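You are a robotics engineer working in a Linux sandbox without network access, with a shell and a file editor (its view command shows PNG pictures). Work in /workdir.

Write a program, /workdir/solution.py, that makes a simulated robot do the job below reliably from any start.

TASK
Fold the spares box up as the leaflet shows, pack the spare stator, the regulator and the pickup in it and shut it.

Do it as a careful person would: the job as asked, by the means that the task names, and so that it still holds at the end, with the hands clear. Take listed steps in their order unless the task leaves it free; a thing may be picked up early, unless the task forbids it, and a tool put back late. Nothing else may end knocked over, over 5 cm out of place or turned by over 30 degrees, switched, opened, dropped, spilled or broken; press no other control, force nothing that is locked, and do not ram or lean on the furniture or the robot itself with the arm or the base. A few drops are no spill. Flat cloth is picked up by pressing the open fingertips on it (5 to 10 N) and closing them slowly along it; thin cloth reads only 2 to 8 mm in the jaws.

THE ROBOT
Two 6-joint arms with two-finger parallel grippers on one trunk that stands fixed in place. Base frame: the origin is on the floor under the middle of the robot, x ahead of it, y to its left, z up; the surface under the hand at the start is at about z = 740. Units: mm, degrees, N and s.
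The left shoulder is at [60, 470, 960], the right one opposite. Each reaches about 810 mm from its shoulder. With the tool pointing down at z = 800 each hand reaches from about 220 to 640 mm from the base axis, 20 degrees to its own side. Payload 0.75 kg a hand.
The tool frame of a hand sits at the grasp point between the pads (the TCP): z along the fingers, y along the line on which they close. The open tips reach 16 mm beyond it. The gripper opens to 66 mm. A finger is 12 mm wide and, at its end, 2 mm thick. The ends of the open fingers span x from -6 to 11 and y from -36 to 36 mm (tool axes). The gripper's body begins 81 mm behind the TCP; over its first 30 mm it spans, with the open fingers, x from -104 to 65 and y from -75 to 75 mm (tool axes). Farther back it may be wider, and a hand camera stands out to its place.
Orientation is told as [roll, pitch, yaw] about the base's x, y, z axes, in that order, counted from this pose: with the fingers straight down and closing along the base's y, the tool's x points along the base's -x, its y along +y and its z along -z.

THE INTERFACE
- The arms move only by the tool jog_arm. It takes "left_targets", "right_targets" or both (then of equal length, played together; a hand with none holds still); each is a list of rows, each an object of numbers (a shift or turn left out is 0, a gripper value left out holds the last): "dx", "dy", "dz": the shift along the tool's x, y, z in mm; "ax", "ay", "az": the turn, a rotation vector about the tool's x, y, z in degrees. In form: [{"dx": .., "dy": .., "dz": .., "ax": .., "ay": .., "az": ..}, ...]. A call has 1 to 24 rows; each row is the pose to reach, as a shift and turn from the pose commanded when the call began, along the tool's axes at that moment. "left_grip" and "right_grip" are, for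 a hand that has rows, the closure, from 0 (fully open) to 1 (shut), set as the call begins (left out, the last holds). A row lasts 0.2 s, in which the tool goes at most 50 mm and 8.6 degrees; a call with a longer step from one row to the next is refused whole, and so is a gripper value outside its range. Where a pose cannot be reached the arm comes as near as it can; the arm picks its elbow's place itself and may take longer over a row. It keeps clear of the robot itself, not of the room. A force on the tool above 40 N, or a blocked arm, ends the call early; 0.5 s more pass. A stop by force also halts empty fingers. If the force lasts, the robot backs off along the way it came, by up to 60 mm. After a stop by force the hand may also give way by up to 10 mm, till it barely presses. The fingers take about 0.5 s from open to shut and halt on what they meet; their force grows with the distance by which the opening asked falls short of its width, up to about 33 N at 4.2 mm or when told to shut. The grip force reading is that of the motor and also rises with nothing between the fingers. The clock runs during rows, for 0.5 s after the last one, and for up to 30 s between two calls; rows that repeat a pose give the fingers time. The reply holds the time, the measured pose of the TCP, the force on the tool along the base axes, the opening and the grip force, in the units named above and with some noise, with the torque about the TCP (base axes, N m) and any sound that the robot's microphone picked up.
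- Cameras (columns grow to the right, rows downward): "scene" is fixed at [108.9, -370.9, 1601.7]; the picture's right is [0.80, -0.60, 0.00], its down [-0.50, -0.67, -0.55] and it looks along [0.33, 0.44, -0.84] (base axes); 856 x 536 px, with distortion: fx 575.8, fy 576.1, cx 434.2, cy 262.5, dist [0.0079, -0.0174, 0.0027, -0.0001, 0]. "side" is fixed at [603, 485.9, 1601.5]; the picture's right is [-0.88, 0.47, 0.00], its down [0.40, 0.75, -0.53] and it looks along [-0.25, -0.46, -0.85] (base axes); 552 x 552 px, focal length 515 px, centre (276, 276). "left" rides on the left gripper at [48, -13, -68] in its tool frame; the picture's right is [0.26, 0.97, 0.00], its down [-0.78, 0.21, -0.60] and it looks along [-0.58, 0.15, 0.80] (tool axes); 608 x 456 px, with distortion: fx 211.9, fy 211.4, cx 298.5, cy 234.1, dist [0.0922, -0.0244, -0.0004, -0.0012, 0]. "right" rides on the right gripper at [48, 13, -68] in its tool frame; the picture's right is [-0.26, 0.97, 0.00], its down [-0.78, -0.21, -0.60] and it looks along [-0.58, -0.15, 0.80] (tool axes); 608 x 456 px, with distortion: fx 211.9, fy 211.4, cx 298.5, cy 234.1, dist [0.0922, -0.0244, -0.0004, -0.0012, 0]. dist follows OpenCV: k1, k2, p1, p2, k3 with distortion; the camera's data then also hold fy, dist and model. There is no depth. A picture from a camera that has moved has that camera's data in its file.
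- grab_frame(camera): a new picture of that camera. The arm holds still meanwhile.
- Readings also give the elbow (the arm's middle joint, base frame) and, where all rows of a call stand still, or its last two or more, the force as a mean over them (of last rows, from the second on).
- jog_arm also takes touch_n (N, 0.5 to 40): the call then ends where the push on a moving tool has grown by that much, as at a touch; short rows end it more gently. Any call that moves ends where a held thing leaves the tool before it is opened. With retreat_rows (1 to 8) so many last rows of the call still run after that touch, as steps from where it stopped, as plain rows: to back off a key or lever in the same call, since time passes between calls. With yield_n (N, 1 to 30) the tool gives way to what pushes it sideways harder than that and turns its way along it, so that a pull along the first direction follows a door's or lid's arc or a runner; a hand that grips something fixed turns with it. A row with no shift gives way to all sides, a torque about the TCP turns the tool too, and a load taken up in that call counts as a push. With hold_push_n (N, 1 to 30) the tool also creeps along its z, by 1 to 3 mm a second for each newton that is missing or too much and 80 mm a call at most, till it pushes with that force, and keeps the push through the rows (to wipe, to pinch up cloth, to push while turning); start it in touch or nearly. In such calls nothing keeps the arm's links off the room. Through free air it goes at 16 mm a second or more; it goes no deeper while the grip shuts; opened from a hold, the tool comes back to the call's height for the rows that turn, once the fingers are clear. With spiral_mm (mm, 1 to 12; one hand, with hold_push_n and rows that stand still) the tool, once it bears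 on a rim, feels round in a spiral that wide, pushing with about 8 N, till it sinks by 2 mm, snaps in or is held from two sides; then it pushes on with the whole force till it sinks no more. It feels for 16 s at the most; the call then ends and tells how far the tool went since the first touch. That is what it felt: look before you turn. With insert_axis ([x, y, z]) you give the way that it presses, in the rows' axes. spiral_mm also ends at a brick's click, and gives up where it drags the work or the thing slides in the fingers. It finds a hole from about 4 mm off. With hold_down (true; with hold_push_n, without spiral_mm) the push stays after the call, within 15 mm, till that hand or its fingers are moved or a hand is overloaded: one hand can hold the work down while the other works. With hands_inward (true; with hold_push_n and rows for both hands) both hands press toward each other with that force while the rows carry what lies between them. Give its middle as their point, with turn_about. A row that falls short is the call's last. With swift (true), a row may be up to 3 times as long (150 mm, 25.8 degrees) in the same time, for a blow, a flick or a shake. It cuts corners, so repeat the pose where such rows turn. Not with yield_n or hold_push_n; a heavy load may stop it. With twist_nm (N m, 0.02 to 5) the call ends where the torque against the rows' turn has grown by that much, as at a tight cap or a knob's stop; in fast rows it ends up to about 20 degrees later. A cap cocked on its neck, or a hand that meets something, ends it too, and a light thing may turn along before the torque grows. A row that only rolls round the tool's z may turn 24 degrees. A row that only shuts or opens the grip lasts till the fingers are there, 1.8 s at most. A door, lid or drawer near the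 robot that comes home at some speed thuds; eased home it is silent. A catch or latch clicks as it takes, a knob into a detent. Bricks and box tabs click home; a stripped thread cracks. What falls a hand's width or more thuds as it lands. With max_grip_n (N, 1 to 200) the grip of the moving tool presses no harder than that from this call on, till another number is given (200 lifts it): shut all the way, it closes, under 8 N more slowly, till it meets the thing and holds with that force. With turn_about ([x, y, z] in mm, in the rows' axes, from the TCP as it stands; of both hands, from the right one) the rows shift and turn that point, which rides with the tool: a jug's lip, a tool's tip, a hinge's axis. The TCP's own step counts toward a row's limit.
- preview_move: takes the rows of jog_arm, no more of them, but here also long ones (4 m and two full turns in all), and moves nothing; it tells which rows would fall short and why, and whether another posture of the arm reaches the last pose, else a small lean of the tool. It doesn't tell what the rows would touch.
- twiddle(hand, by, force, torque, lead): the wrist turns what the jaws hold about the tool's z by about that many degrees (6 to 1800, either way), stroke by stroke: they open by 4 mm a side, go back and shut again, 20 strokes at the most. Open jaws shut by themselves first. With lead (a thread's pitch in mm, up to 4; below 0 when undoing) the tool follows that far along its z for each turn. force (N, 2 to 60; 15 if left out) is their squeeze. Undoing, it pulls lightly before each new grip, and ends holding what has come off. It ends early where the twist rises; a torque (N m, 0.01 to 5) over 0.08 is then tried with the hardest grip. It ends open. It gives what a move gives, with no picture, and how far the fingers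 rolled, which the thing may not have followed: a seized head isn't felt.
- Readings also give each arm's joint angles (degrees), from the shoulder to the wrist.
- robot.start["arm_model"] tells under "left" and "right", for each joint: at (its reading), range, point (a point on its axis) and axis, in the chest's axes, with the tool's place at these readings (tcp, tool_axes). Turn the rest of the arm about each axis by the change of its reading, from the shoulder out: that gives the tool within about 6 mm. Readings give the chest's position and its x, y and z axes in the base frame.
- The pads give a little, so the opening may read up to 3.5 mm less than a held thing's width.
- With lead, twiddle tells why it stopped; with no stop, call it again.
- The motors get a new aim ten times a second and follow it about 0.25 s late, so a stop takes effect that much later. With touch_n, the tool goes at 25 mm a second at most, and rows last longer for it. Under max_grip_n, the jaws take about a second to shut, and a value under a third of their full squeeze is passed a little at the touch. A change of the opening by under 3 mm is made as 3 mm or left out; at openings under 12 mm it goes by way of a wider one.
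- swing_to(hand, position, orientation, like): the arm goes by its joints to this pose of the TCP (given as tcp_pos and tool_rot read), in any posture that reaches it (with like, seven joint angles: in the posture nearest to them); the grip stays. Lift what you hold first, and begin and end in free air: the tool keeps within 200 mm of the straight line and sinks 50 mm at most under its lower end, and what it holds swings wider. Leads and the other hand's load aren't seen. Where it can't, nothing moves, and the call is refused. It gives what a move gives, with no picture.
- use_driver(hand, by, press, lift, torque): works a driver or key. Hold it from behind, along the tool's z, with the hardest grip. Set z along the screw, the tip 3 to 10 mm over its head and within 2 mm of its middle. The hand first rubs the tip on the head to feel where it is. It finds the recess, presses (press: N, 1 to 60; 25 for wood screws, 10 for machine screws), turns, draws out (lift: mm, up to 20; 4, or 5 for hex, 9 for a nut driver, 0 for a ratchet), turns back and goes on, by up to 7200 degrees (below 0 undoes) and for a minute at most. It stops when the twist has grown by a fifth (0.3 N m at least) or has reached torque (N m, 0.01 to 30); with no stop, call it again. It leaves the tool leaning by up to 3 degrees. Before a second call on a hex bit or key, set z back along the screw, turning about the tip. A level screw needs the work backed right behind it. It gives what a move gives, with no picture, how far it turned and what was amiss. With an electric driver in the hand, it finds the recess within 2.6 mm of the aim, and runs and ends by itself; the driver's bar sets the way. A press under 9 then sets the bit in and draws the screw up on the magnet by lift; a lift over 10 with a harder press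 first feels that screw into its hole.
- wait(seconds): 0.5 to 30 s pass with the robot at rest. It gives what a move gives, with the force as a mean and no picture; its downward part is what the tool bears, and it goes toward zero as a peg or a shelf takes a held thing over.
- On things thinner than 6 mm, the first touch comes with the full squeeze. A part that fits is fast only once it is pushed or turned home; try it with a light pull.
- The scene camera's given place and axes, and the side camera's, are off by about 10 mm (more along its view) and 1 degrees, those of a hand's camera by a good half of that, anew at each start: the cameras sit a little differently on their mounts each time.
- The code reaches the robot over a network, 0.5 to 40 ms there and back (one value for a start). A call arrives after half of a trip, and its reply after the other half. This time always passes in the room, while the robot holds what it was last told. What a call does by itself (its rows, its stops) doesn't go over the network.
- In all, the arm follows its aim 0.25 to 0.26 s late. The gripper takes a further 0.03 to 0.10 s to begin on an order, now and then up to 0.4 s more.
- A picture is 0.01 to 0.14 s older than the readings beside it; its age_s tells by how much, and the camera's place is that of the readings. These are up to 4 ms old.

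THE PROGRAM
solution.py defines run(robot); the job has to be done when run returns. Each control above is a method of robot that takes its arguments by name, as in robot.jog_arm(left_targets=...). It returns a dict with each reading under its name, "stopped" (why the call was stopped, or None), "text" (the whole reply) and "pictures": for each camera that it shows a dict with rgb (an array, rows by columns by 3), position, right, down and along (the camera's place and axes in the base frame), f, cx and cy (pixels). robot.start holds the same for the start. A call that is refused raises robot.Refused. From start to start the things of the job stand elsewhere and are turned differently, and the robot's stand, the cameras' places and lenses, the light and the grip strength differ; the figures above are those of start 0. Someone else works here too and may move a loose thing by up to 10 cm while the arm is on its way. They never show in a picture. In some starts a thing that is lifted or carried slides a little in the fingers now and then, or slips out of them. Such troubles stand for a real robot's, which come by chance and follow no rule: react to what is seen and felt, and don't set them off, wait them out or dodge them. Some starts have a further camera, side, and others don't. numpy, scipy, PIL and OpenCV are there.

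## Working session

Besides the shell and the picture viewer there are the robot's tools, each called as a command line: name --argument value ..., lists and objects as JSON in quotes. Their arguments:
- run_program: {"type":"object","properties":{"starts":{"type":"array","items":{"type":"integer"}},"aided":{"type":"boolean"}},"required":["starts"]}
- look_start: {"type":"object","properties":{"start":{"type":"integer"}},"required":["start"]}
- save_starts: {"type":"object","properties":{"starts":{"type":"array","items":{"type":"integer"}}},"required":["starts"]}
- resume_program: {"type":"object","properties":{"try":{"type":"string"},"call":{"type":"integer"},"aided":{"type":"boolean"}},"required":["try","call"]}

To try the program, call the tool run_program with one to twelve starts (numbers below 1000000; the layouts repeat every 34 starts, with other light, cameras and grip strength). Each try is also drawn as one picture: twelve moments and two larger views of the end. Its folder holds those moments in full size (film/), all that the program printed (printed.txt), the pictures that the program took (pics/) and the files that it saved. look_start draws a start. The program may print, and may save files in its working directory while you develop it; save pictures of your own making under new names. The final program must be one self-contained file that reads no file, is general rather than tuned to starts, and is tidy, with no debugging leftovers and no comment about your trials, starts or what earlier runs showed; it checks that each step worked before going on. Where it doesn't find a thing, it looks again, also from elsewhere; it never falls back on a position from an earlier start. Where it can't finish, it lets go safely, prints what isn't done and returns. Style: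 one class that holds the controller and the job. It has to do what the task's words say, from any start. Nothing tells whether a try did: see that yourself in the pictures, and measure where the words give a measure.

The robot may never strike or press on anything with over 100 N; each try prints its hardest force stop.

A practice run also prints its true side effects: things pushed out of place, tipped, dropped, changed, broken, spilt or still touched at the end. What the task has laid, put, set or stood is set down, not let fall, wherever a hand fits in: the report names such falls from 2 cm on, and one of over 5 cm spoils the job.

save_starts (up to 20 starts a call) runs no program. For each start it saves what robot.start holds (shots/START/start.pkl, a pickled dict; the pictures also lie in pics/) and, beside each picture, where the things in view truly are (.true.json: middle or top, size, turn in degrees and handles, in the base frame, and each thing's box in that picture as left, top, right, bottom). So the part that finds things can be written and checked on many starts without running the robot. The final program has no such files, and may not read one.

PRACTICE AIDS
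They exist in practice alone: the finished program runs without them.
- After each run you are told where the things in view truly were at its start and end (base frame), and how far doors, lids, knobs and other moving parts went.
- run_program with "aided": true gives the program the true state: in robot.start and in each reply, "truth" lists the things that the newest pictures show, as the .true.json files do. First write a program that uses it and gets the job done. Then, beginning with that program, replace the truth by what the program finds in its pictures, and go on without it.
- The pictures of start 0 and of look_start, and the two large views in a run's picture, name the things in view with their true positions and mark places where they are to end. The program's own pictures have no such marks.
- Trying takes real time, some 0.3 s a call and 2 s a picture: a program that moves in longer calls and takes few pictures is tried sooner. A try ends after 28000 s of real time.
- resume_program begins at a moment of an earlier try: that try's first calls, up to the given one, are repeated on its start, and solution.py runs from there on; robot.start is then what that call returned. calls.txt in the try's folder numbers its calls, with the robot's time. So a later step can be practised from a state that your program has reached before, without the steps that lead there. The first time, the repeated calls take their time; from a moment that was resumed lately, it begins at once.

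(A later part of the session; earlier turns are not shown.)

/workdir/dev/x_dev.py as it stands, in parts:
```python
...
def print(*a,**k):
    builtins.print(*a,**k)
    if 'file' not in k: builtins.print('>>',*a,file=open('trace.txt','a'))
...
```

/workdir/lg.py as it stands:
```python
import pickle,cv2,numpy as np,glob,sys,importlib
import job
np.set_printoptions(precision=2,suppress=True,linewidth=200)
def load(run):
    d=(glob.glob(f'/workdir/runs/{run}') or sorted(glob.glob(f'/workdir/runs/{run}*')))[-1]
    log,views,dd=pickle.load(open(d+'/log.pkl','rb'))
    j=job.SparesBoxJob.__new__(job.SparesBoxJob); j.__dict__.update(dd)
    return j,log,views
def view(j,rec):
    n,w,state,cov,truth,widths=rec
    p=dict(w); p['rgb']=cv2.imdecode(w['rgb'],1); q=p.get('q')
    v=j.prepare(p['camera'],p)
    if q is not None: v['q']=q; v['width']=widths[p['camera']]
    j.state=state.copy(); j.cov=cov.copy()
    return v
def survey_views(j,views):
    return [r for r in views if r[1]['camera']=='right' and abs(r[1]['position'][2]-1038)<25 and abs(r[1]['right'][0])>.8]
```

```bash
cd /workdir; cat dev/e_pack.py dev/f_job.py
```

```text
    # ------------------------------------------------------------------ packing and shutting

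    def survey(self):
        """Looks over the table with the right hand's camera until the loose parts are found. Returns the views."""
        self.park("left")
        self.park("right", self.tool(90))
        self.grip("right", 66)
        views, matches, wanted = [], [], [part for part in self.PARTS if part not in self.packed]
        for x, ys, enough in ((370, (-350, -255, -160, -65), 0.7), (430, (-85, -190, -295, -400), 0.63),
                              (310, (-480, -380, -280, -180, -80, 0), 0.57)):
            for y in ys:
                self.travel({"right": (np.array([x, y, 970.0]), self.tool(90))})
                views.append(self.grab("right"))
                matches += self.spot_parts(views[-1])
            found = self.assign(matches)
            if all(part in found and found[part][0] > enough for part in wanted):
                self.places.update({part: np.array(found[part][1:]) for part in wanted})
                self.park("right")
                return views
        raise self.Setback("not all parts are to be seen")

    def in_box(self, part):
        """A part's u, v and yaw in the box frame."""
        offset = self.places[part] - self.place()
        return offset @ self.turn([0, 0, self.place()[2]])

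    def floor_under(self, spot):
        u, v, _ = (np.r_[spot[:2], 0] - self.place()) @ self.turn([0, 0, self.place()[2]])
        return self.TABLE + self.CARD * (abs(u) < 97 and abs(v) < 77)

    def grasp_pose(self, part, spot, R, above=0.0):
        """The TCP pose, with the tool axes R, for a part that is that far above a spot."""
        facts = self.PARTS[part]
        tips = np.r_[spot[:2] + facts["offset"] * R[:2, 1], self.floor_under(spot) + facts["height"] + above]
        return tips - R @ (3, 0, self.TIP), R

    def viewpoint(self, part, R):
        """The pose from which the hand's camera sees a part ahead of the fingers."""
        return self.grasp_pose(part, self.places[part], R)[0] - R @ (20, 0, 64), R

    def grasp_axes(self, part):
        """The most upright tool axes with which the right hand reaches a part and keeps clear of other things."""
        facts, place = self.PARTS[part], self.places[part]
        outward = np.degrees(np.arctan2(*(place[:2] - self.links["right"]["shoulder"][:2])[::-1]))
        yaws = np.arange(-105, 180, 15) if facts["offset"] else (place[2] + 200) % 180 + np.array([-110, 70])
        body = np.array([(x, y, z) for x, width, z in ((-104, 30, -93), (-37, 75, -73), (15, 75, -73), (65, 25, -72))
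                         for y in (-width, width)])
        options = []
        for yaw, tilt in itertools.product(yaws, range(0, 31, 5)):
            R = self.tool(yaw, tilt, outward)
            poses = self.grasp_pose(part, place, R), self.grasp_pose(part, place, R, 45), self.viewpoint(part, R)
            corners = poses[0][0] + body @ R.T
            if min(self.inverse("right", pose)[1] for pose in poses) < 5 or corners[:, 0].min() < 188:
                continue
            fingers = (poses[0][0] + np.outer((-1, 1), R[:, 1]) * (facts["open"] / 2 + 5))[:, :2]
            crowding = sum(max(0, self.PARTS[other]["radius"] + 14 - np.linalg.norm(finger - spot[:2]))
                           for other, spot in self.places.items() if other != part for finger in fingers)
            options.append((tilt + 60 * abs(R[2, 1]) + 2 * crowding + 0.02 * abs(yaw - facts["yaw"]), yaw, tilt))
        if not options:
            del self.places[part]
            raise self.Setback(f"the {part} is out of reach")
        return self.tool(*min(options)[1:], outward)

    def inspect(self, part, R):
        """Measures a part's place from close above. Returns by how much it was off."""
        self.approach("right", self.viewpoint(part, R), height=100)
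        likeness, *place = self.match_part(self.grab("right"), part, self.places[part], 40)
        if likeness < (0.46 if self.floor_under(place) > self.TABLE else 0.56):
            del self.places[part]
            raise self.Setback(f"the {part} isn't where it was")
        off, self.places[part] = place - self.places[part], np.array(place)
        period = self.PARTS[part]["period"]
        return np.hypot(*off[:2]) + abs((off[2] + period / 2) % period - period / 2) * (period > 90)

    def pick(self, part):
        """Grips a part with the right hand. Returns the tool's axes."""
        facts = self.PARTS[part]
        if part not in self.places:
            self.survey()
        self.park("left")
        self.rise("right", 90)
        self.grip("right", facts["open"])
        for _ in range(3):
            if self.inspect(part, self.grasp_axes(part)) < 16:
                break
        R = self.grasp_axes(part)
        self.approach("right", self.grasp_pose(part, self.places[part], R, 32))
        self.settle("right", within=1.5)
        self.move({"right": [self.grasp_pose(part, self.places[part], R)]}, step=6)
        if self.miss("right")[2] < -9:
            raise self.Setback(f"a finger came down on the {part}")
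        self.grip("right", 0)
        if not facts["held"][0] < self.reading["right_width"] < facts["held"][1]:
            raise self.Setback(f"the jaws missed the {part}")
        self.carried = part, self.places[part], R
        return R

    def check_load(self):
        part = self.carried[0]
        if self.reading["right_width"] < self.PARTS[part]["held"][0] - 6:
            raise self.Setback(f"the {part} slipped from the jaws")

    def put(self, spot, R):
        """Sets the part that hangs over a spot down on it, and lifts the hand away."""
        part = self.carried[0]
        self.move({"right": [self.grasp_pose(part, spot, R, 12)]}, free=True)
        self.check_load()
        self.move({"right": [self.grasp_pose(part, spot, R, 1)] * 2}, step=4, push={"right": (0, 0, -3)})
        self.grip("right", min(self.reading["right_width"] + 12, 66))
        self.carried, self.places[part] = None, np.array(spot, float)
        p, R = self.pose("right")
        self.move({"right": [(p - 35 * R[:, 2], R)]}, step=12)
        self.rise("right", 80)

    def in_the_way(self, part):
        x, y, _ = self.places[part]
        upright = np.array([x, y, self.TABLE + 100]), self.tool(0)
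        return y + self.PARTS[part]["radius"] > -192 or self.inverse("right", upright)[1] < 3

    def set_aside(self, part):
        """Moves a part to a free spot at the right, where the folding has no need of the table."""
        if part not in self.places:
            self.survey()
        if not self.in_the_way(part):
            return
        R = self.pick(part)
        place = self.places[part]
        others = np.array([spot[:2] for other, spot in self.places.items() if other != part] + [(0, 0)])
        room = np.linalg.norm(self.vacant[:, None] - others, axis=2).min(1)
        cost = np.linalg.norm(self.vacant - place[:2], axis=1) + 2 * np.abs(self.vacant[:, 1] + 265)
        spot = np.r_[self.vacant[np.argmin(cost + 30 * np.maximum(0, 108 - room))], place[2]]
        self.move({"right": [self.grasp_pose(part, s, R, 38) for s in (place, spot)]}, step=14, free=True)
        self.put(spot, R)

    def lies_inside(self, part):
        """Whether a part lies on the box's floor, clear of where the lid's wings and flap come down."""
        u, v, yaw = self.in_box(part)
        outline = np.vstack([solid[0] for solid in self.solids(part)]) @ self.turn([0, 0, yaw])[:2, :2].T + (u, v)
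        return np.all(np.abs(outline - (0, 3)) < (85, 60))

    def pack(self, part):
        """Lays a part into its corner of the box, and looks how it lies."""
        facts = self.PARTS[part]
        self.tow(self.packing_station())
        for _ in range(3):
            grasp = self.pick(part)
            place = self.places[part]
            yaw = np.degrees(np.arctan2(-grasp[0, 1], grasp[1, 1]))
            turns = facts["yaw"] + self.place()[2] - yaw + np.array([0] if facts["offset"] else [0, 180])
            turn = min((turns + 180) % 360 - 180, key=abs)
            R = self.turn([0, 0, turn]) @ grasp

            def goal():
                return np.r_[self.at((*facts["goal"], 0), np.zeros((3, 3)))[0][:2], place[2] + turn]

            self.move({"right": [self.grasp_pose(part, place, grasp, 72)]}, step=12, free=True)
            self.check_load()
            self.travel({"right": self.grasp_pose(part, goal(), R, 70)})
            self.look(cameras=("right", "scene"))
            self.move({"right": [self.grasp_pose(part, goal(), R, 60)]}, free=True)
            self.settle("right", within=2)
            self.put(goal(), R)
            self.inspect(part, R)
            if self.lies_inside(part):
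                self.packed.add(part)
                return
        raise self.Setback(f"the {part} doesn't lie right")

    def close_lid(self):
        """The left hand stands the back wall up and tips the lid down, while the right one tucks its flap in."""
        wall = self.flap_frame((0, 76.8), 90)[0]
        back = self.angle("back")

        def front(v, z):
            return self.at((0, v, z), self.tool(0, 52, 90))

        def astride(back, tilt=52.0, roll=0.0, away=0.0):
            R = self.turn([0, 0, -min(18, roll / 2)]) @ self.tool(-roll, tilt, -90)
            return self.at(wall(39, -3, back) + (0, away + roll / 15, 0), R, 33)

        self.grip("right", 0)
        self.approach("right", front(-115, 32))
        self.grip("left", 66)
        self.approach("left", astride(back, roll=90, away=70))
        self.look(cameras=self.HANDS)
        self.move({"right": [front(-86, 32)]}, free=True)
        self.settle("right")
        self.move({"right": [front(-79, 32)] * 2}, push={"right": self.force((0, 1.5, 0))})
        self.move({"left": [astride(back, roll=90, away=12)]}, free=True)
        angles = np.linspace(back, 88, 12)
        pushes = [self.force((0, -np.interp(a, (back, 88), (0, 3.5)), 0)) for a in angles]
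        self.move({"left": [astride(a, roll=90) for a in angles]}, step=50,
                  push={"left": np.array(pushes)})
        self.move({"left": [astride(88, 52, roll) for roll in range(85, -1, -5)]}, step=50,
                  push={"left": self.force((0, -3, 0))})
        for tilt in (46, 40, 35):
            self.move({"left": [astride(88, tilt)]}, step=50, push={"left": self.force((0, -3, -0.5))})
            if self.miss("left")[2] < -9:
                raise self.Setback("a wing catches on a side")
        before = self.tip("left", 33)
        self.move({"right": [front(-98, 35), front(-104, 93)]}, free=True)
        self.state[self.slot["place"][:2]] += self.force((0, (self.tip("left", 33) - before)[1], 0))[:2]
        self.move({"right": [front(-56, 93)]}, step=5, push={"right": self.force((0, 1, 0))})
        self.move({"left": [astride(88, 24)], "right": [front(-58, 64)]}, step=2,
                  push={"left": self.force((0, -2, -1)), "right": self.force((0, 1, 0))})
        if self.miss("left")[2] < -7:
            raise self.Setback("the flap doesn't go in")
        self.move({"right": [front(-100, 70)]})
        for tilt, down in ((18, 1), (13, 2), (10, 5), (9, 8), (12, 2), (20, 0)):
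            self.move({"left": [astride(88, tilt)] * 2}, step=50, push={"left": self.force((0, -2, -down))})
        self.move({"left": [astride(88, 20, away=12)]}, step=2)
        self.move({"left": [astride(88, 30, away=80)]})

    # ------------------------------------------------------------------ the steps

    def calibrate(self):
        """Finds the blank, and on it the errors of both arms and of the cameras."""
        self.setup_model()
        for hand in sorted(self.HANDS, key=lambda h: -abs(self.read_pose(h)[0][1])):
            self.synchronise(hand)
            self.park(hand)
        far = [self.grab(camera) for camera in (*self.fixed_cameras, *self.HANDS)]
        close = []
        for hand, way in zip(self.HANDS, (1, -1)):
            self.grip(hand, 66)
            for x, y, z, yaw, tilt in ((330, 60, 900, 0, 0), (330, 0, 850, -80, 30), (380, 110, 850, 70, 0)):
                self.travel({hand: (np.array([x, way * y, z]), self.tool(way * yaw, tilt, -90 * way))})
                close.append(self.grab(hand))
            self.calibrate_mount(dict(close[-3], light=np.max([view["light"] for view in close[-3:]], 0)))
            self.park(hand)
        self.state[self.slot["place"]] = self.search_box(far + close[::3], np.arange(-90, 270, 3.0))
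        rough = self.fit(far + close[::3], (40, 30, 20, 12, 8, 5, 3))
        result = self.fit(far + close, (30, 20, 12, 8, 5, 3, 2, 1.5), rough["state"])
        if result["share"] < 0.45:
            raise self.Setback("the pictures of the blank don't agree")
        self.state, self.cov = result["state"], result["cov"]
        self.look(shifted=(2, 2, 1))

    def find_parts(self):
        self.map_table(self.survey())

    def fold_flap(self, name, hinge, outward, length, R, over, rest, twist=0.0, lean=0.0):
        """While the right hand holds the box down, the left one folds a flap over till it stays upright."""
        out, table = self.turn([0, 0, outward])[:2, 0], 0.0
        for _ in range(6):
            if self.angle(name) >= rest:
                return
            self.bear("right", 19, 3 * out)
            if self.angle(name) < 3.5:
                table = self.start_flap("left", hinge, outward, length + 0.8, self.turn([0, 0, twist]) @ R, 9, 45)
                self.look({name: (0, 27)})
            else:
                self.raise_flap("left", hinge, outward, length, R, self.angle(name), table, over, lean)
                self.rise("left", 90)
                self.look(self.loose)
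                over, rest = min(over + 4, 172), rest - 2
        raise self.Setback(f"the {name} doesn't stay up")

    def fold_side(self, mark):
        s = 1 if mark == "+" else -1
        name = "side" + mark
        self.loose = {name: (0, 110), "front ear" + mark: (-60, 10), "back ear" + mark: (-60, 10)}
        x = max(330, self.edge + 70) if s > 0 else max(405, self.edge + 170)
        goal = (x, 45, 0) if s > 0 else (x, 30 - 0.3 * (x - 405), 4)
        self.bring_near(goal, *((20, 8) if s > 0 else (95, 20)))
        self.hold("right", -27 * s, 4, 30)
        self.shift("right", goal)
        R = self.turn([-20, 0, 0]) @ self.tool(90, 7, 90 + 90 * s)
        self.fold_flap(name, (96.5 * s, 25), 90 - 90 * s, 51.2, R, 160, 86, 7 * s)

    def turn_in(self, ear):
        hand, side = "left" if ear.startswith("back") else "right", "side" + ear[-1]
        self.loose = {ear: (-50, 115), side: (60, 100)}
        goal = (max(335, self.edge + 55), 20, 0) if ear[-1] == "+" else (395, 25, 3)
        self.bring_near(goal, 90, 9)
        self.hold(self.other(hand), 0, -130 if hand == "left" else 150)
        self.shift(self.other(hand), goal)
        for _ in range(3):
            if self.angle(ear) > 65:
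                return
            self.bear(self.other(hand), 14)
            self.fold_ear(hand, ear, 175 if hand == "left" else 165)
            self.look(self.loose)
        raise self.Setback(f"the {ear} doesn't stay in")

    def fold_front(self):
        self.loose = {"front": (0, 95), "top": (0, 95), "inner": (0, 100)}
        if self.clicks < 2:
            self.bring_near((max(365, self.edge + 55), 20, 2), 45, 12)
            self.hold("left", 0, 54, 28, narrow=True)
            for _ in range(3):
                if self.panel_point("inner", (0, -183))[2] > 18:
                    break
                self.bear("left", 20, (0, -3))
                self.start_flap("right", (0, -76.6), -90, 106.8, self.tool(0, 7, 90), 8, 60)
                self.look({"front": (0, 50), "top": (0, 30)})
            else:
                raise self.Setback("the front wall stays flat")
            self.bear("left", 14)
            self.roll_front("right")
            self.lock_front("right")
        if self.clicks < 2:
            raise self.Setback("the tabs haven't clicked")
        self.loose = {}
        for crease, angle in (("front", 90), ("top", 80), ("inner", 100), ("side+", 89), ("side-", 89),
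                              ("front ear+", 89), ("front ear-", 89)):
            self.state[self.slot[crease]] = angle
            self.loosen(self.slot[crease], 1.5)
        self.look()

    def fold_lid_edge(self, name):
        s = {"wing+": 1, "wing-": -1, "flap": 0}[name]
        self.loose = {name: (0, 110)}
        x = max(395, self.edge + 155) if s < 0 else max(340, self.edge + 55)
        self.tow((x, -78 - 0.6 * max(0, x - 395), 3 * (s < 0)))
        self.hold("right", -20 * s, 174, 37)
        if s:
            R = self.turn([-22, 0, 0]) @ self.tool(90, 7, 90 + 90 * s)
            self.fold_flap(name, (91.8 * s, 205), 90 - 90 * s, 43.2, R, 167, 82, 7 * s)
        else:
            # Left a little open, the flap presses on the inner wall and so keeps the lid shut.
            self.fold_flap(name, (0, 271.1), 90, 42.2, self.tool(0, 16, -90), 149, 68, lean=18)

    def packing_station(self):
        return max(390, self.edge + 105), -80, 2

    def fold_back(self):
        self.loose = {"back": (0, 70), "lid": (0, 70)}
        self.tow(self.packing_station())
        self.hold("right", 0, -2, 21, narrow=True)
        table = 0.0
        for _ in range(5):
            if self.angle("back") > 24:
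                return
            self.bear("right", 16, (0, 2))
            if self.angle("back") + self.angle("lid") < 6:
                table = self.start_flap("left", (0, 127.7), 90, 144.8, self.tool(0, 16, -90), 6, 60)
                self.rise("left", 150)
                self.look({"back": (0, 20), "lid": (0, 40)})
            else:
                self.raise_back("left", table)
                self.park("left")
                self.state[[self.slot["back"], self.slot["lid"]]] = 40, 46
                self.look(self.loose)
        raise self.Setback("the back wall stays flat")

    def is_shut(self):
        return self.angle("back") > 75 and self.angle("back") + self.angle("lid") > 158

    def shut(self):
        self.loose = {"back": (20, 95), "lid": (30, 100)}
        if not self.is_shut():
            self.tow(self.packing_station())
            self.close_lid()
            self.state[[self.slot["back"], self.slot["lid"]]] = 88, 90
        for hand in self.HANDS:
            self.park(hand)
        self.note(self.robot.wait(seconds=20))
        self.guess_creases([self.grab(camera) for camera in (*self.HANDS, *self.fixed_cameras)], self.loose)
        self.look(self.loose, shifted=(10, 10, 5))
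        if not self.is_shut():
            raise self.Setback("the lid isn't down")

    # ------------------------------------------------------------------ the job

    def let_go(self):
        """Sets down what is carried, frees the fingers and takes both hands away."""
        if self.carried:
            part, place, R = self.carried
            if self.reading["right_width"] > self.PARTS[part]["held"][0] - 6:
                self.approach("right", self.grasp_pose(part, place, R, 30))
                self.put(place, R)
            self.carried = None
            self.places.pop(part, None)
        for hand in sorted(self.HANDS, key=lambda h: h in self.holds):
            if self.shut_jaws[hand] and self.reading[hand + "_width"] > 1:
                self.grip(hand, min(self.reading[hand + "_width"] + 16, 66))
            p, R = self.pose(hand)
            if p[2] < self.TABLE + 120:
                self.move({hand: [(p - 60 * R[:, 2] + (0, 0, 6), R)]}, step=12)
            self.rise(hand, 110)
            self.synchronise(hand)
            self.park(hand)

    def attempt(self, what, step, *arguments):
        """Does a step; after a setback it lets go, looks at things anew and begins the step again."""
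        self.loose = {}
        for count in range(5):
            try:
                if count:
                    self.let_go()
                    if step != self.calibrate:
                        self.relocate()
                return step(*arguments)
            except (self.Setback, self.robot.Refused) as trouble:
                print(f"Trying to {what}: {trouble}.")
        raise self.Unfinished(what)

    def steps(self):
        yield "find the blank", self.calibrate
        yield "find the parts", self.find_parts
        for part in sorted(self.PARTS, key=lambda part: self.places[part][1]):
            yield f"move the {part} out of the way", self.set_aside, part
        for mark, which in ("+", "far"), ("-", "near"):
            yield f"raise the {which} side", self.fold_side, mark
        for ear in "back ear-", "back ear+", "front ear+", "front ear-":
            yield "turn the ears in", self.turn_in, ear
        yield "roll the front wall over and lock it", self.fold_front
        for name in "flap", "wing+", "wing-":
            yield "fold the lid's flap and wings", self.fold_lid_edge, name
        yield "raise the back wall", self.fold_back
        for part in self.PARTS:
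            yield f"pack the {part}", self.pack, part
        yield "shut the box", self.shut

    def work(self):
        try:
            for step in self.steps():
                self.attempt(*step)
            print("The box is folded, packed and shut.")
        except self.Unfinished as what:
            for _ in range(3):
                with contextlib.suppress(self.Setback, self.robot.Refused):
                    self.let_go()
                    break
            print(f"Not done: I couldn't {what}, and left the steps after that.")
```

```bash
cd /workdir; cat dev/x_dev.py dev/g0.py rs.sh tr.sh cl.py ov.py sub.py build.py; ls runs | tail -20
```

```text
import pickle, os, time, sys, builtins
FILM=(); CAMS=('scene',); PATIENCE=4
def print(*a,**k):
    builtins.print(*a,**k)
    if 'file' not in k: builtins.print('>>',*a,file=open('trace.txt','a'))
np.set_printoptions(precision=1,suppress=True,linewidth=220)
class Spy:
    def __init__(s,robot): s.r=robot; s.start=robot.start; s.Refused=robot.Refused; s.n=0; s.log=[]; s.truth={}; s.job=None
    def __getattr__(s,name):
        f=getattr(s.r,name)
        def g(**kw):
            r=f(**kw); s.n+=1
            for t in r.get('truth') or []: s.truth[t['name'].replace('spares box ','')]=dict(t,call=s.n)
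            s.log.append((s.n,name,kw,{k:v for k,v in r.items() if k not in('pictures','truth','text')},dict(s.job.command) if s.job else None))
            if r.get('stopped') or 'short' in r['text'] or 'sound' in r['text'] or 'heard' in r['text']:
                s.job.log('   #',[l[:170] for l in r['text'].split('\n') if not l.startswith(('left_','right_','time','left joints','right joints','chest'))])
            return r
        return g
TN={'side-':'left side','side+':'right side','front ear-':'left front ear','front ear+':'right front ear','back ear-':'left back ear','back ear+':'right back ear','front':'front wall','top':'wall top','inner':'inner wall','back':'back wall','lid':'lid','wing-':'left lid wing','wing+':'right lid wing','flap':'lid flap'}
class Dev(SparesBoxJob):
    def __init__(s,robot,ck=None):
        spy=Spy(robot)
        if ck:
            d=pickle.load(open(ck,'rb'))
            if isinstance(d,tuple): d={'job':d[2],'n':d[0][-1][0],'truth':d[1][-1][4]}
            s.__dict__.update(d['job']); s.robot=spy; spy.n=d['n']; spy.truth=d['truth']; s.note({k:v for k,v in robot.start.items() if k!='pictures'})
        else: super().__init__(spy)
        spy.job=s; s.views=[]
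    def ck(s,name):
        pickle.dump({'job':{k:v for k,v in s.__dict__.items() if k not in('robot','views')},'n':s.robot.n,'truth':s.robot.truth},open(f'ck_{name}.pkl','wb'))
    def grab(s,cam):
        v=super().grab(cam)
        w={k:x for k,x in v.items() if k not in('colour','light','warm','kind')}; w['rgb']=cv2.imencode('.png',w['rgb'])[1]
        s.views.append((s.robot.n,w,s.state.copy(),s.cov.copy(),{k:dict(x) for k,x in s.robot.truth.items()},{h:s.reading[h+'_width'] for h in s.HANDS}))
        return v
    def dump(s): pickle.dump((s.robot.log,s.views,{k:v for k,v in s.__dict__.items() if k not in('robot','views')}),open('log.pkl','wb'))
    def T(s,*cams,tag=''):
        for c in cams or ('scene',): s.grab(c)
        t=s.robot.truth; b=t.get('spares box',{})
        print('T',s.robot.n,tag,'box',b.get('centre'),b.get('yaw'),b.get('tilt'),' '.join(f"{k}={t[v]['now']:.0f}{'' if t[v]['call']>s.robot.n-len(cams or [1]) else '?'}" for k,v in TN.items() if v in t and abs(t[v]['now'])>.5 and s.changed(k,t[v]['now'])))
    def changed(s,k,a):
        d=s.__dict__.setdefault('shown',{}); c=abs(d.get(k,0)-a)>1.5
        if c: d[k]=a
        return c
    def H(s,h,tag='',side=0):
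        print('H',s.robot.n,tag,h,'tip',s.tip(h,side),'miss',s.level_frame()[1].T@s.miss(h),'F',s.level_frame()[1].T@s.reading[h+'_contact_force'],'w',s.reading[h+'_width'])
    def log(s,*a):
        with open('trace.txt','a') as f: print(s.robot.n,*a,file=f)
    def where(s):
        f=sys._getframe(2); o=[]
        while f and len(o)<2:
            if f.f_code.co_name not in('move','drive','grip','send','travel','look','measure','<lambda>'): o.append(f'{f.f_code.co_name}:{f.f_lineno}')
            f=f.f_back
        return '<'.join(o)
    def tru(s,ks):
        t=s.robot.truth; return ' '.join(f"{k}={s.angle(k):.0f}/{t[TN[k]]['now']:.0f}" if TN[k] in t else f"{k}={s.angle(k):.0f}" for k in ks)
    def fit(s,*a,**k):
        r=super().fit(*a,**k); s.last=(int(r['count']),round(r['share'],2)); return r
    def measure(s,views,creases,shifted):
        ok=super().measure(views,creases,shifted); b=s.robot.truth.get('spares box',{})
        s.log('L',s.where(),'' if ok else 'FAILED',len(views),*s.last,s.place(),b.get('centre',[0,0])[:2],b.get('yaw'),s.tru(creases))
        return ok
    def move(s,paths,*a,**k):
        super().move(paths,*a,**k); w=s.where()
        if w.split(':')[0] in('rise','approach'): return
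        A=s.level_frame()[1].T
        for h in paths: s.log('  ',w,h[0],'tip',s.tip(h),'miss',A@s.miss(h),'F',(A@s.reading[h+'_contact_force']).round(),'w',s.reading[h+'_width'])
        if w.split(':')[0] in FILM:
            for c in CAMS: s.grab(c)
            t=s.robot.truth; b=t.get('spares box',{})
            s.log('     T',b.get('centre'),b.get('yaw'),b.get('tilt'),' '.join(f"{k}={t[v]['now']:.0f}" for k,v in TN.items() if v in t and s.changed(k,t[v]['now'])))
    def part_truth(s,k,m):
        c=s.robot.truth.get({'stator':'spare stator'}.get(k,k))
        if not c: return f'{k} {m[0]:.2f} {np.array(m[1:])}'
        p=max(s.PARTS[k]['period'],2)
        return f"{k} {m[0]:.2f} {np.array(m[1:3]).round()} err {m[1]-c['centre'][0]:.0f},{m[2]-c['centre'][1]:.0f},{(m[3]-c['yaw']+p/2)%p-p/2:.0f} tilt {c['tilt']}"
    def assign(s,matches):
        r=super().assign(matches); s.log('S',' | '.join(s.part_truth(k,m) for k,m in r.items())); return r
    def match_part(s,view,part,spot,reach):
        m=super().match_part(view,part,spot,reach)
        if reach==40: s.log('P',s.part_truth(part,m))
        return m
    def map_table(s,v):
        super().map_table(v); s.log('edge',s.edge,'vacant',len(s.vacant),s.vacant.min(0),s.vacant.max(0))
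    def calibrate_mount(s,v):
        r=super().calibrate_mount(v); s.log('mount',r,s.state[s.slot[v['camera']][6:]]); return r
    def let_go(s):
        s.log('LETGO',sys.exc_info()[1]); s.failures=s.__dict__.get('failures',0)+1
        if s.failures>PATIENCE: raise SystemError('enough')
        super().let_go()
    def go(s,first=0,last=99):
        try:
            for k,step in enumerate(s.steps()):
                if first<=k<=last:
                    s.ck(str(k)); s.log('=====',k,step[0],step[2:],s.reading['time_s'],time.strftime('%M:%S')); s.attempt(*step)
            s.ck('end'); print('DONE',s.robot.n)
        except (s.Unfinished,SystemError) as e: print('GAVE UP',k,e,s.robot.n)
        finally: s.dump()

    def shape(s,h,q):
        p,R,_,pts=s.forward(h,q); w=s.reading[h+'_width']/2
        B=[((-37,-75,-100),(15,75,-73)),((45,-25,-110),(65,25,-72)),((-104,-30,-140),(-60,30,-93)),((-60,-35,-165),(50,35,-100)),((-28,-30,-225),(28,30,-165))]
        for g in (1,-1):
            for (x0,x1,y0,y1,z0,z1) in ((-6,10,0,7,2,16),(-15,16,0,15,-18,2),(-25,20,2,26,-45,-18),(-30,20,4,36,-73,-45)):
                a,b=sorted((g*(w+y0),g*(w+y1))); B.append(((x0,a,z0),(x1,b,z1)))
        B=np.array(B,float); t=np.stack(np.meshgrid(*[np.linspace(0,1,4)]*3),-1).reshape(-1,3)
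        P=(B[:,0,None]+t*(B[:,1]-B[:,0])[:,None]).reshape(-1,3)@R.T+p
        return p,R,B,P,pts
    def clear(s,courses):
        out={}
        n=len(next(iter(courses.values())))
        for k in sorted({*range(0,n,2),n-1}):
            S={h:s.shape(h,(courses[h][k] if h in courses else s.joints(h))+s.offsets(h)) for h in s.HANDS}
            for h in s.HANDS:
                p,R,B,P,pts=S[h]; L=(S[s.other(h)][3]-p)@R
                d=np.maximum(B[:,0,None]-L,L-B[:,1,None]); d=np.where(d.max(2)>0,np.linalg.norm(np.maximum(d,0),axis=2),d.max(2))
                out['hands']=min(out.get('hands',999),d.min())
                if h in courses:
                    out['plat']=min(out.get('plat',999),np.maximum(P[:,0]-179,P[:,2]-848).min())
                    body=P[:320]; out['table']=min(out.get('table',999),body[:,2].min()-740-10)
                    for nme,(fp,fR) in s.panel_frames().items():
                        F=s.faces[nme]; out['card']=min(out.get('card',999),(((body-fp)@fR)@F[:,:3].T-F[:,3]).max(1).min())
                    out['joint']=min(out.get('joint',999),3*np.min(np.minimum(courses[h][k]-s.links[h]['limits'][:,0],s.links[h]['limits'][:,1]-courses[h][k])))
        return {k:round(v) for k,v in out.items() if v<10}
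    def drive(s,courses,*a,**k):
        c={k:v for k,v in s.clear(courses).items() if k!='card' or s.__dict__.get('cardwarn')}
        if c: s.log('   !',s.where(),list(courses),c)
        return super().drive(courses,*a,**k)
FILM=(); CAMS=('left',); PATIENCE=4
def run(robot):
    Dev(robot).go()
#!/bin/bash
# rs.sh RUN first last [FILM python] [extra python] : builds a resume program
d=$( [ -d runs/$1 ] && echo runs/$1 || ls -d runs/$1*|tail -1)
cat > dev/g1.py <<F
${4:-}
def run(robot):
    j=Dev(robot,'/workdir/$d/ck_$2.pkl')
    ${5:-pass}
    j.go($2,$3)
F
python3 build.py dev/g1.py; python3 -c "import solution,pickle;print('$d',pickle.load(open('$d/ck_$2.pkl','rb'))['n'])"
#!/bin/bash
# tr.sh RUN [step] : without step only the looks and warnings
f=$( [ -d runs/$1 ] && echo runs/$1 || ls -d runs/$1*|tail -1)/trace.txt
if [ -z "$2" ]; then grep -vE '^[0-9]+    [a-z_]+:' $f; else awk -v k=$2 '$2=="====="{p=($3==k)} p' $f; fi | sed -E 's/<(attempt|go):[0-9]+//; s/ +/ /g; s/\[ /[/g; s/\.0\b//g; s/\. / /g; s/\.\]/]/g' | cut -c1-${W:-170}
import pickle,numpy as np,sys,glob
np.set_printoptions(precision=1,suppress=True,linewidth=200)
d=(glob.glob('runs/'+sys.argv[1]) or sorted(glob.glob('runs/'+sys.argv[1]+'*')))[-1]
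log,views,dd=pickle.load(open(d+'/log.pkl','rb'))
a,b=int(sys.argv[2]),int(sys.argv[3]); hs=sys.argv[4] if len(sys.argv)>4 else 'lr'
for n,name,kw,r,c in log:
    if a<=n<=b and name!='grab_frame':
        o=[n,name[:4],{k[0]+k[-4:]:(len(v) if 'targets' in k else np.round(v,2).tolist() if not isinstance(v,str) else v) for k,v in kw.items()}]
        for h in('left','right'):
            if h[0] in hs: o+=[h[0].upper(),np.array(r[h+'_tcp_pos']),np.round(r[h+'_tool_rot']),'F',np.round(r[h+'_contact_force']),r[h+'_width']]+([np.round(r[h+'_joint angles'])] if 'q' in hs else [])
        print(' '.join(' '.join(str(x).split()) for x in o).replace('. ',' ').replace('.]',']').replace('[ ','['))
from lg import *
# ov.py RUN n1 n2 ... : views with the model's edges (state at the time of the next view)
j,log,views=load(sys.argv[1]); ims=[]
W=int(sys.argv[2])
for n in map(int,sys.argv[3:]):
    k=[i for i,r in enumerate(views) if r[0]<=n][-1]; r=views[k]; v=view(j,r); im=v['rgb'][:,:,::-1].copy()
    eye=j.camera_pose(v); P,_=j.place_marks(j.marks,j.state); px=j.project(v,eye,P); ok=(P-eye[0])@eye[1][:,2]>20
    for p in px[ok][::2]:
        if 0<=p[0]<im.shape[1] and 0<=p[1]<im.shape[0]: im[int(p[1]),int(p[0])]=(0,0,255)
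    if v['camera'] not in j.HANDS:
        c=np.clip(px[ok].mean(0).astype(int),(160,120),(im.shape[1]-160,im.shape[0]-120)); im=im[c[1]-120:c[1]+120,c[0]-160:c[0]+160]
    im=cv2.resize(im,(W,W*3//4),interpolation=cv2.INTER_CUBIC); cv2.putText(im,f"{r[0]} {v['camera']}",(3,16),0,.55,(0,255,255),2); ims.append(im)
c=2 if len(ims) in(2,4) else min(3,len(ims))
ims+=[0*ims[0]]*(-len(ims)%c)
cv2.imwrite('m.png',np.vstack([np.hstack(ims[i:i+c]) for i in range(0,len(ims),c)]))
def sub(f,a,b):
    f='/workdir/dev/'+f+'.py'
    s=open(f).read(); assert s.count(a)==1,(f,a,s.count(a)); open(f,'w').write(s.replace(a,b))
import sys
parts=[f'/workdir/dev/{n}.py' for n in 'a_head b_motion c_vision cc_parts d_fold e_pack f_job'.split()]
src=''.join(open(p).read() for p in parts)
open('/workdir/job.py','w').write(src)
if len(sys.argv)>1:
    if sys.argv[1]=='final': out=src+'\n\ndef run(robot):\n    SparesBoxJob(robot).work()\n'
    else: out=src+'\n'+open('/workdir/dev/x_dev.py').read()+'\n'+open(sys.argv[1]).read()
    open('/workdir/solution.py','w').write(out)
048_start5
049_start0
049_start17
049_start9
050_start17
051_start17
052_start17
053_start17
054_start17
055_start17
056_start17
057_start0
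057_start1
057_start11
057_start2
057_start3
057_start5
057_start7
057_start9
058_start0
```

```bash
cd /workdir; W=170 ./tr.sh 058_start0 11 | head -70; python3 ov.py 058_start0 420 378 381 384 387 390 393 396 399 402
```

```text
345 ===== 11 roll the front wall over and lock it () 507.1 54:36
352 L hold:940<fold_front:1481 2 327 0.78 [378.6 23 -3.7] [380, 24] -4 
353 touch_down:915<hold:941 l tip [-1 54.2 10.2] miss [1 -0.2 1.8] F [-2 2 2] w 0
354 touch_down:918<hold:941 l tip [0.2 54.1 4.4] miss [-0.2 -0 -0.4] F [-4 3 8] w 0
355 bear:928<hold:942 l tip [0.5 54 4 ] miss [-0.3 0.2 0.4] F [1 -2 17] w 0
356 bear:928<fold_front:1485 l tip [0.5 53.8 3.7] miss [0 0.3 0.2] F [-3 6 26] w 0
361 L start_flap:985<fold_front:1486 2 71 0.5 [379.9 20.9 -3.8] [381, 22] -4 
362 touch_down:915<start_flap:986 r tip [0.7 -155.9 12.5] miss [-0.8 0.2 0.8] F [-2 -2 1] w 65.9
363 touch_down:918<start_flap:986 r tip [1.1 -157.8 5 ] miss [-1.3 2.2 0.3] F [-2 -4 9] w 66
364 start_flap:991<fold_front:1486 r tip [-0.6 -149.3 5.6] miss [0.5 -1.3 -0.3] F [-2 -16 9] w 66
365 start_flap:995<fold_front:1486 r tip [-0.5 -149.2 5.6] miss [0.4 -1.4 -0.3] F [-1 -14 6] w 66
367 start_flap:998<fold_front:1486 r tip [-8.5 -97 90.3] miss [8.4 -4.2 6.6] F [-0 -6 0] w 66
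368 start_flap:1000<fold_front:1486 r tip [-0.8 -155.2 98.5] miss [0.7 -0.4 -0.5] F [2 3 -1] w 65.9
372 L fold_front:1487 4 526 0.68 [379.9 21.1 -3.8] [381, 22] -4 front=18/19 top=1/0
373 bear:928<fold_front:1490 l tip [-0.7 55.5 3.7] miss [-0.1 0.2 -0.1] F [-3 3 24] w 0
377 roll_front:1134<fold_front:1491 r tip [0.7 -192.7 18.6] miss [-0.8 1.2 0.8] F [-2 -2 2] w 0
379 T [381, 22, 741] -4 0 side-=86 side+=86 front ear-=86 front ear+=85 back ear-=89 back ear+=88 front=19
380 roll_front:1135<fold_front:1491 r tip [-2.6 -176.1 19 ] miss [2.5 0.6 0.3] F [-5 -9 4] w 0
382 T [382, 22, 741] -4 0 
383 roll_front:1138<fold_front:1491 r tip [-1.9 -77.4 82.7] miss [1.7 -1.6 -0.7] F [-2 -4 1] w 0
385 T [382, 22, 741] -4 0 front ear-=89 front ear+=89 front=87 top=6 inner=5
386 roll_front:1140<fold_front:1491 r tip [-2.3 -90.2 70.8] miss [2.2 -4.1 -1.7] F [2 -1 2] w 39.9
388 T [382, 22, 741] -4 0 front=90
389 arc:1144<roll_front:1148 r tip [-2.1 -71.5 64.5] miss [2 -0.1 0.3] F [-3 -9 2] w 39.4
391 T [382, 22, 741] -4 0 front ear-=110 front ear+=108 front=92 top=33 inner=12
392 arc:1144<roll_front:1150 r tip [-1.4 -65.5 54.9] miss [1.3 -0.1 -1.3] F [-3 -3 6] w 40.2
394 T [382, 22, 741] -4 0 front ear-=102 front ear+=102 top=61
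395 arc:1144<roll_front:1151 r tip [-0.5 -64.8 35.7] miss [0.3 -1.6 -2.4] F [-2 0 9] w 40.4
397 T [382, 22, 741] -4 0 front ear-=94 front ear+=94 inner=58
398 arc:1144<roll_front:1157 r tip [0.2 -71.1 23.6] miss [-0.3 2.4 2.5] F [-0 3 6] w 40.6
400 T [382, 22, 741] -4 0 side-=87 side+=87 front ear-=89 front ear+=89 front=88 top=71 inner=74
401 roll_front:1158<fold_front:1491 r tip [1.4 -70.3 19.4] miss [-1.5 -1.7 -3.4] F [-2 -2 4] w 40.3
403 T [382, 22, 741] -4 0 top=73 inner=81
405 lock_front:1166<fold_front:1492 r tip [0.6 -72 18.6] miss [-0.7 2 -0.6] F [4 4 0] w 9.4
406 lock_front:1166<fold_front:1492 r tip [0.7 -70.6 18.6] miss [-0.8 0.6 -0.6] F [4 6 -0] w 13.1
407 lock_front:1166<fold_front:1492 r tip [0.5 -73.3 17.4] miss [-0.6 3.3 0.6] F [-4 -6 4] w 8.2
408 lock_front:1166<fold_front:1492 r tip [0.4 -73.8 16.9] miss [-0.6 3.7 1.1] F [-5 -8 4] w 8.7
409 lock_front:1166<fold_front:1492 r tip [0.4 -72.5 17.5] miss [-0.5 2.5 0.5] F [2 4 -1] w 9.2
410 lock_front:1166<fold_front:1492 r tip [0.5 -73.8 16.4] miss [-0.6 3.8 1.6] F [-4 -8 2] w 8.7
411 lock_front:1166<fold_front:1492 r tip [0.6 -72.9 17.1] miss [-0.7 2.9 0.9] F [3 4 1] w 9.1
412 lock_front:1166<fold_front:1492 r tip [0.4 -74.1 16.2] miss [-0.5 4.1 1.8] F [-5 -9 2] w 8.7
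413 lock_front:1166<fold_front:1492 r tip [0.4 -73 16.6] miss [-0.5 3 1.4] F [3 4 -0] w 9.1
414 lock_front:1166<fold_front:1492 r tip [0.6 -73.8 16.1] miss [-0.8 3.8 2 ] F [-5 -8 4] w 8.7
415 lock_front:1166<fold_front:1492 r tip [0.5 -71.5 16.6] miss [-0.6 1.5 1.4] F [4 7 -2] w 13.1
415 ! lock_front:1166<fold_front:1492 ['right'] {'hands': 10}
416 lock_front:1166<fold_front:1492 r tip [0.3 -74.3 16.2] miss [-0.5 4.3 1.8] F [-5 -11 3] w 9
417 lock_front:1166<fold_front:1492 r tip [0.6 -71.9 16.4] miss [-0.7 1.9 1.6] F [4 6 -1] w 12.9
417 ! lock_front:1166<fold_front:1492 ['right'] {'hands': 9}
418 lock_front:1166<fold_front:1492 r tip [0.7 -74.8 16.2] miss [-0.8 4.8 1.8] F [-6 -10 4] w 9
419 lock_front:1166<fold_front:1492 r tip [0.5 -71.9 16.2] miss [-0.6 1.9 1.8] F [4 7 -3] w 13.3
419 ! lock_front:1166<fold_front:1492 ['right'] {'hands': 9}
420 lock_front:1166<fold_front:1492 r tip [-0.1 -75.6 16.1] miss [-0.1 5.6 1.9] F [-6 -12 4] w 9
421 lock_front:1167<fold_front:1492 r tip [0.2 -75 15.2] miss [-0.3 4 2.9] F [3 3 -2] w 8.1
>> Trying to roll the front wall over and lock it: the tabs haven't clicked.
423 LETGO None
>> GAVE UP 11 enough 423
```

View /workdir/m.png

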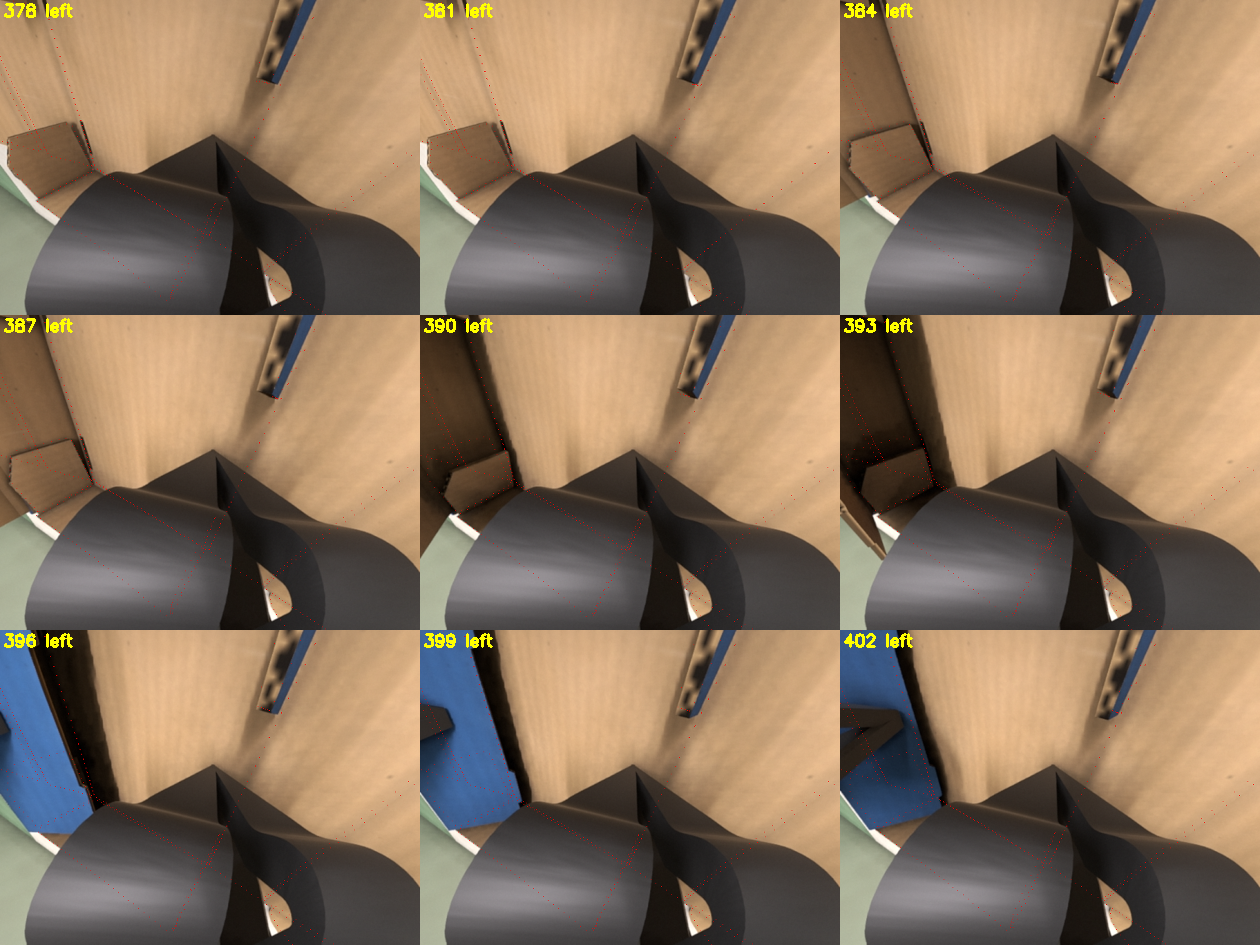

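```bash
cd /workdir; cat > t27.py <<'E'
import pickle,glob,sys
for d in sorted(glob.glob('runs/057_*'))+['runs/058_start0','runs/049_start17','runs/049_start9','runs/049_start0']:
    for ck in ('11','12'):
        try: t=pickle.load(open(f'{d}/ck_{ck}.pkl','rb'))['truth']
        except Exception as e: continue
        if d.endswith('057_start1') and ck=='12': print(t['wall top'])
        print(d[5:],ck,' '.join(f"{k[:9]}={t[k]['now']:.0f}/{t[k].get('highest',t[k].get('max',0)):.0f}" for k in ('left side','right side','left front ear','right front ear','front wall','wall top','inner wall') if k in t))
E
python3 t27.py; for s in 1 2 3 5 7 9 11; do echo "s$s" $(W=110 ./tr.sh 057_start$s 11 | grep -E "lock_front|click" | wc -l) $(W=200 ./tr.sh 057_start$s 11 | grep -E "arc:" | sed -E 's/.*miss \[([^]]*)\].*/\1;/' | awk '{print $3}'); done
```

```text
057_start0 11 left side=86/0 right sid=86/0 left fron=86/0 right fro=85/0 front wal=1/0 wall top=0/0 inner wal=0/0
057_start1 11 left side=86/0 right sid=86/0 left fron=86/0 right fro=86/0 front wal=1/0 wall top=0/0 inner wal=0/0
{'name': 'spares box wall top', 'centre': [382.0, -44.0, 793.0], 'moves': 'turns', 'axis': [-1.0, 0.0, 0.0], 'pivot': [382.0, -48.0, 793.0], 'now': 79.5, 'shut_open': [90.0, 0.0], 'call': 490}
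057_start1 12 left side=89/0 right sid=89/0 left fron=90/0 right fro=90/0 front wal=90/0 wall top=80/0 inner wal=100/0
057_start11 11 left side=85/0 right sid=86/0 left fron=86/0 right fro=86/0 front wal=1/0 wall top=0/0 inner wal=0/0
057_start11 12 left side=89/0 right sid=89/0 left fron=90/0 right fro=90/0 front wal=90/0 wall top=79/0 inner wal=100/0
057_start2 11 left side=86/0 right sid=86/0 left fron=86/0 right fro=85/0 front wal=1/0 wall top=0/0 inner wal=0/0
057_start2 12 left side=89/0 right sid=89/0 left fron=90/0 right fro=90/0 front wal=90/0 wall top=79/0 inner wal=100/0
057_start3 11 left side=88/0 right sid=85/0 left fron=87/0 right fro=86/0 front wal=0/0 wall top=0/0 inner wal=0/0
057_start3 12 left side=90/0 right sid=89/0 left fron=90/0 right fro=90/0 front wal=90/0 wall top=80/0 inner wal=100/0
057_start5 11 left side=88/0 right sid=88/0 left fron=90/0 right fro=86/0 front wal=-0/0 wall top=0/0 inner wal=0/0
057_start5 12 left side=90/0 right sid=90/0 left fron=90/0 right fro=90/0 front wal=90/0 wall top=80/0 inner wal=99/0
057_start7 11 left side=86/0 right sid=86/0 left fron=86/0 right fro=86/0 front wal=0/0 wall top=0/0 inner wal=0/0
057_start7 12 left side=89/0 right sid=90/0 left fron=90/0 right fro=90/0 front wal=90/0 wall top=81/0 inner wal=98/0
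057_start9 11 left side=90/0 right sid=84/0 left fron=87/0 right fro=85/0 front wal=1/0 wall top=-0/0 inner wal=0/0
057_start9 12 left side=90/0 right sid=89/0 left fron=90/0 right fro=90/0 front wal=90/0 wall top=80/0 inner wal=99/0
058_start0 11 left side=86/0 right sid=86/0 left fron=86/0 right fro=85/0 front wal=1/0 wall top=0/0 inner wal=0/0
049_start17 11 left side=90/0 right sid=89/0 left fron=87/0 right fro=86/0 front wal=0/0 wall top=0/0 inner wal=0/0
049_start17 12 left side=90/0 right sid=90/0 left fron=90/0 right fro=90/0 front wal=90/0 wall top=81/0 inner wal=98/0
s1 8 0.7; 0.5; -12.1; -1.5; -0.6; -2.8; 1.2;
s2 8 0.2; -0.9; -2.9; 1.5;
s3 8 1 -0.3; -0.6; 0.5;
s5 8 -0.6; -1.9; -1.5; -0.7;
s7 8 -0.8; -1.3; -2 -0.1;
s9 8 -0.3; 0.1; -0.9; 0.5;
s11 8 0.2; 0 -3.3; 3.2;
```

```bash
cd /workdir; for s in 0 1 2 3 5 7 9 11; do echo "s$s" $(W=200 ./tr.sh 057_start$s | grep -E "L (fold_flap|turn_in)" | grep -oE "side[+-]=[0-9-]+/[0-9-]+" | tr '\n' ' ' | sed 's/side//g'); done; W=150 ./tr.sh 057_start0 5 | tail -22
```

```text
s0 +=16/17 +=85/85 -=14/13 -=85/85 -=85/85 +=85/85 +=86/86 -=86/86
s1 +=14/16 +=84/85 -=12/14 -=84/85 -=86/85 +=87/86 +=85/86 -=85/86
s2 +=17/18 +=85/85 -=14/14 -=86/84 -=86/85 -=81/80 +=85/86 +=86/86 -=86/86
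s3 +=16/16 +=84/85 -=10/11 -=81/82 -=76/78 -=94/95 -=89/90 -=88/90 +=85/85 +=86/86 -=88/88
s5 +=16/16 +=88/88 -=13/14 -=82/82 -=76/76 -=94/95 -=89/90 +=88/88 +=88/88 -=92/90 -=88/88
s7 +=17/17 +=86/85 -=12/13 -=85/85 -=86/85 +=86/86 +=87/86 -=85/86
s9 +=11/15 +=85/86 -=16/17 -=81/82 -=75/76 -=94/95 -=90/90 +=86/86 +=86/86 -=89/90
s11 +=16/16 +=86/85 -=13/14 -=85/84 -=85/85 +=86/86 +=87/86 -=85/85
141 bear:928<fold_flap:1437 r tip [-25.9 3 5.9] miss [-0.1 -0.1 -0 ] F [-4 -0 25] w 66
148 L start_flap:985<fold_flap:1439 2 212 0.89 [331 48.4 0.4] [333, 49] 1 
149 touch_down:915<start_flap:986 l tip [121.7 22.8 15 ] miss [-0.8 -0.4 1.1] F [1 -0 2] w 66
150 touch_down:918<start_flap:986 l tip [120 24.9 6.9] miss [0.8 -2.6 1.2] F [-6 5 7] w 65.7
151 start_flap:991<fold_flap:1439 l tip [115.1 23.3 7.5] miss [0.8 -1 -0.7] F [14 -1 2] w 66
152 start_flap:995<fold_flap:1439 l tip [115 23.3 7.7] miss [0.9 -0.9 -0.8] F [13 2 -1] w 66
154 start_flap:998<fold_flap:1439 l tip [101.2 23.6 42.8] miss [1.8 -1.2 -0.1] F [14 -2 2] w 66
155 start_flap:1000<fold_flap:1439 l tip [122.8 24.9 54.9] miss [-1.8 -2.5 -1 ] F [-4 3 1] w 66
159 L fold_flap:1440<fold_side:1458 4 729 0.79 [330.8 48 0.6] [333, 49] 1 side+=16/17
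160 bear:928<fold_flap:1437 r tip [-26.3 3.1 5.7] miss [0 -0.1 -0.1] F [-4 -1 26] w 66
167 raise_flap:1029<fold_flap:1442 l tip [108.4 15.1 12.2] miss [3.3 6.4 -4.3] F [10 -4 -0] w 66
167 ! raise_flap:1031<fold_flap:1442 ['left'] {'hands': 6}
168 raise_flap:1031<fold_flap:1442 l tip [68 15.2 43.3] miss [5.9 5.3 -1 ] F [8 -2 -1] w 66
168 ! raise_flap:1033<fold_flap:1442 ['left'] {'hands': 9}
169 raise_flap:1033<fold_flap:1442 l tip [54.2 22.5 30.5] miss [-6.6 3 -8.8] F [4 0 14] w 23.9
170 raise_flap:1040<fold_flap:1442 l tip [52.7 22.6 28.5] miss [-5.1 2.9 -6.8] F [5 -1 15] w 24.1
171 raise_flap:1040<fold_flap:1442 l tip [51 22.7 26.5] miss [-3.4 2.8 -4.8] F [5 -2 17] w 24.4
172 raise_flap:1040<fold_flap:1442 l tip [47.9 22.8 20.7] miss [-0.4 2.6 0.9] F [9 -6 14] w 24.7
172 ! raise_flap:1042<fold_flap:1442 ['left'] {'hands': 8}
173 raise_flap:1042<fold_flap:1442 l tip [86.2 21.6 41.6] miss [-0.3 -2 -0.5] F [-3 4 1] w 23.9
174 raise_flap:1044<fold_flap:1442 l tip [93 22 74.6] miss [0 -2.4 1.5] F [-1 0 -3] w 23.8
179 L fold_flap:1444<fold_side:1458 4 698 0.74 [330.3 48 0.5] [333, 49] 1 side+=85/85 front ear+=-33/-34 back ear+=-35/-34
```

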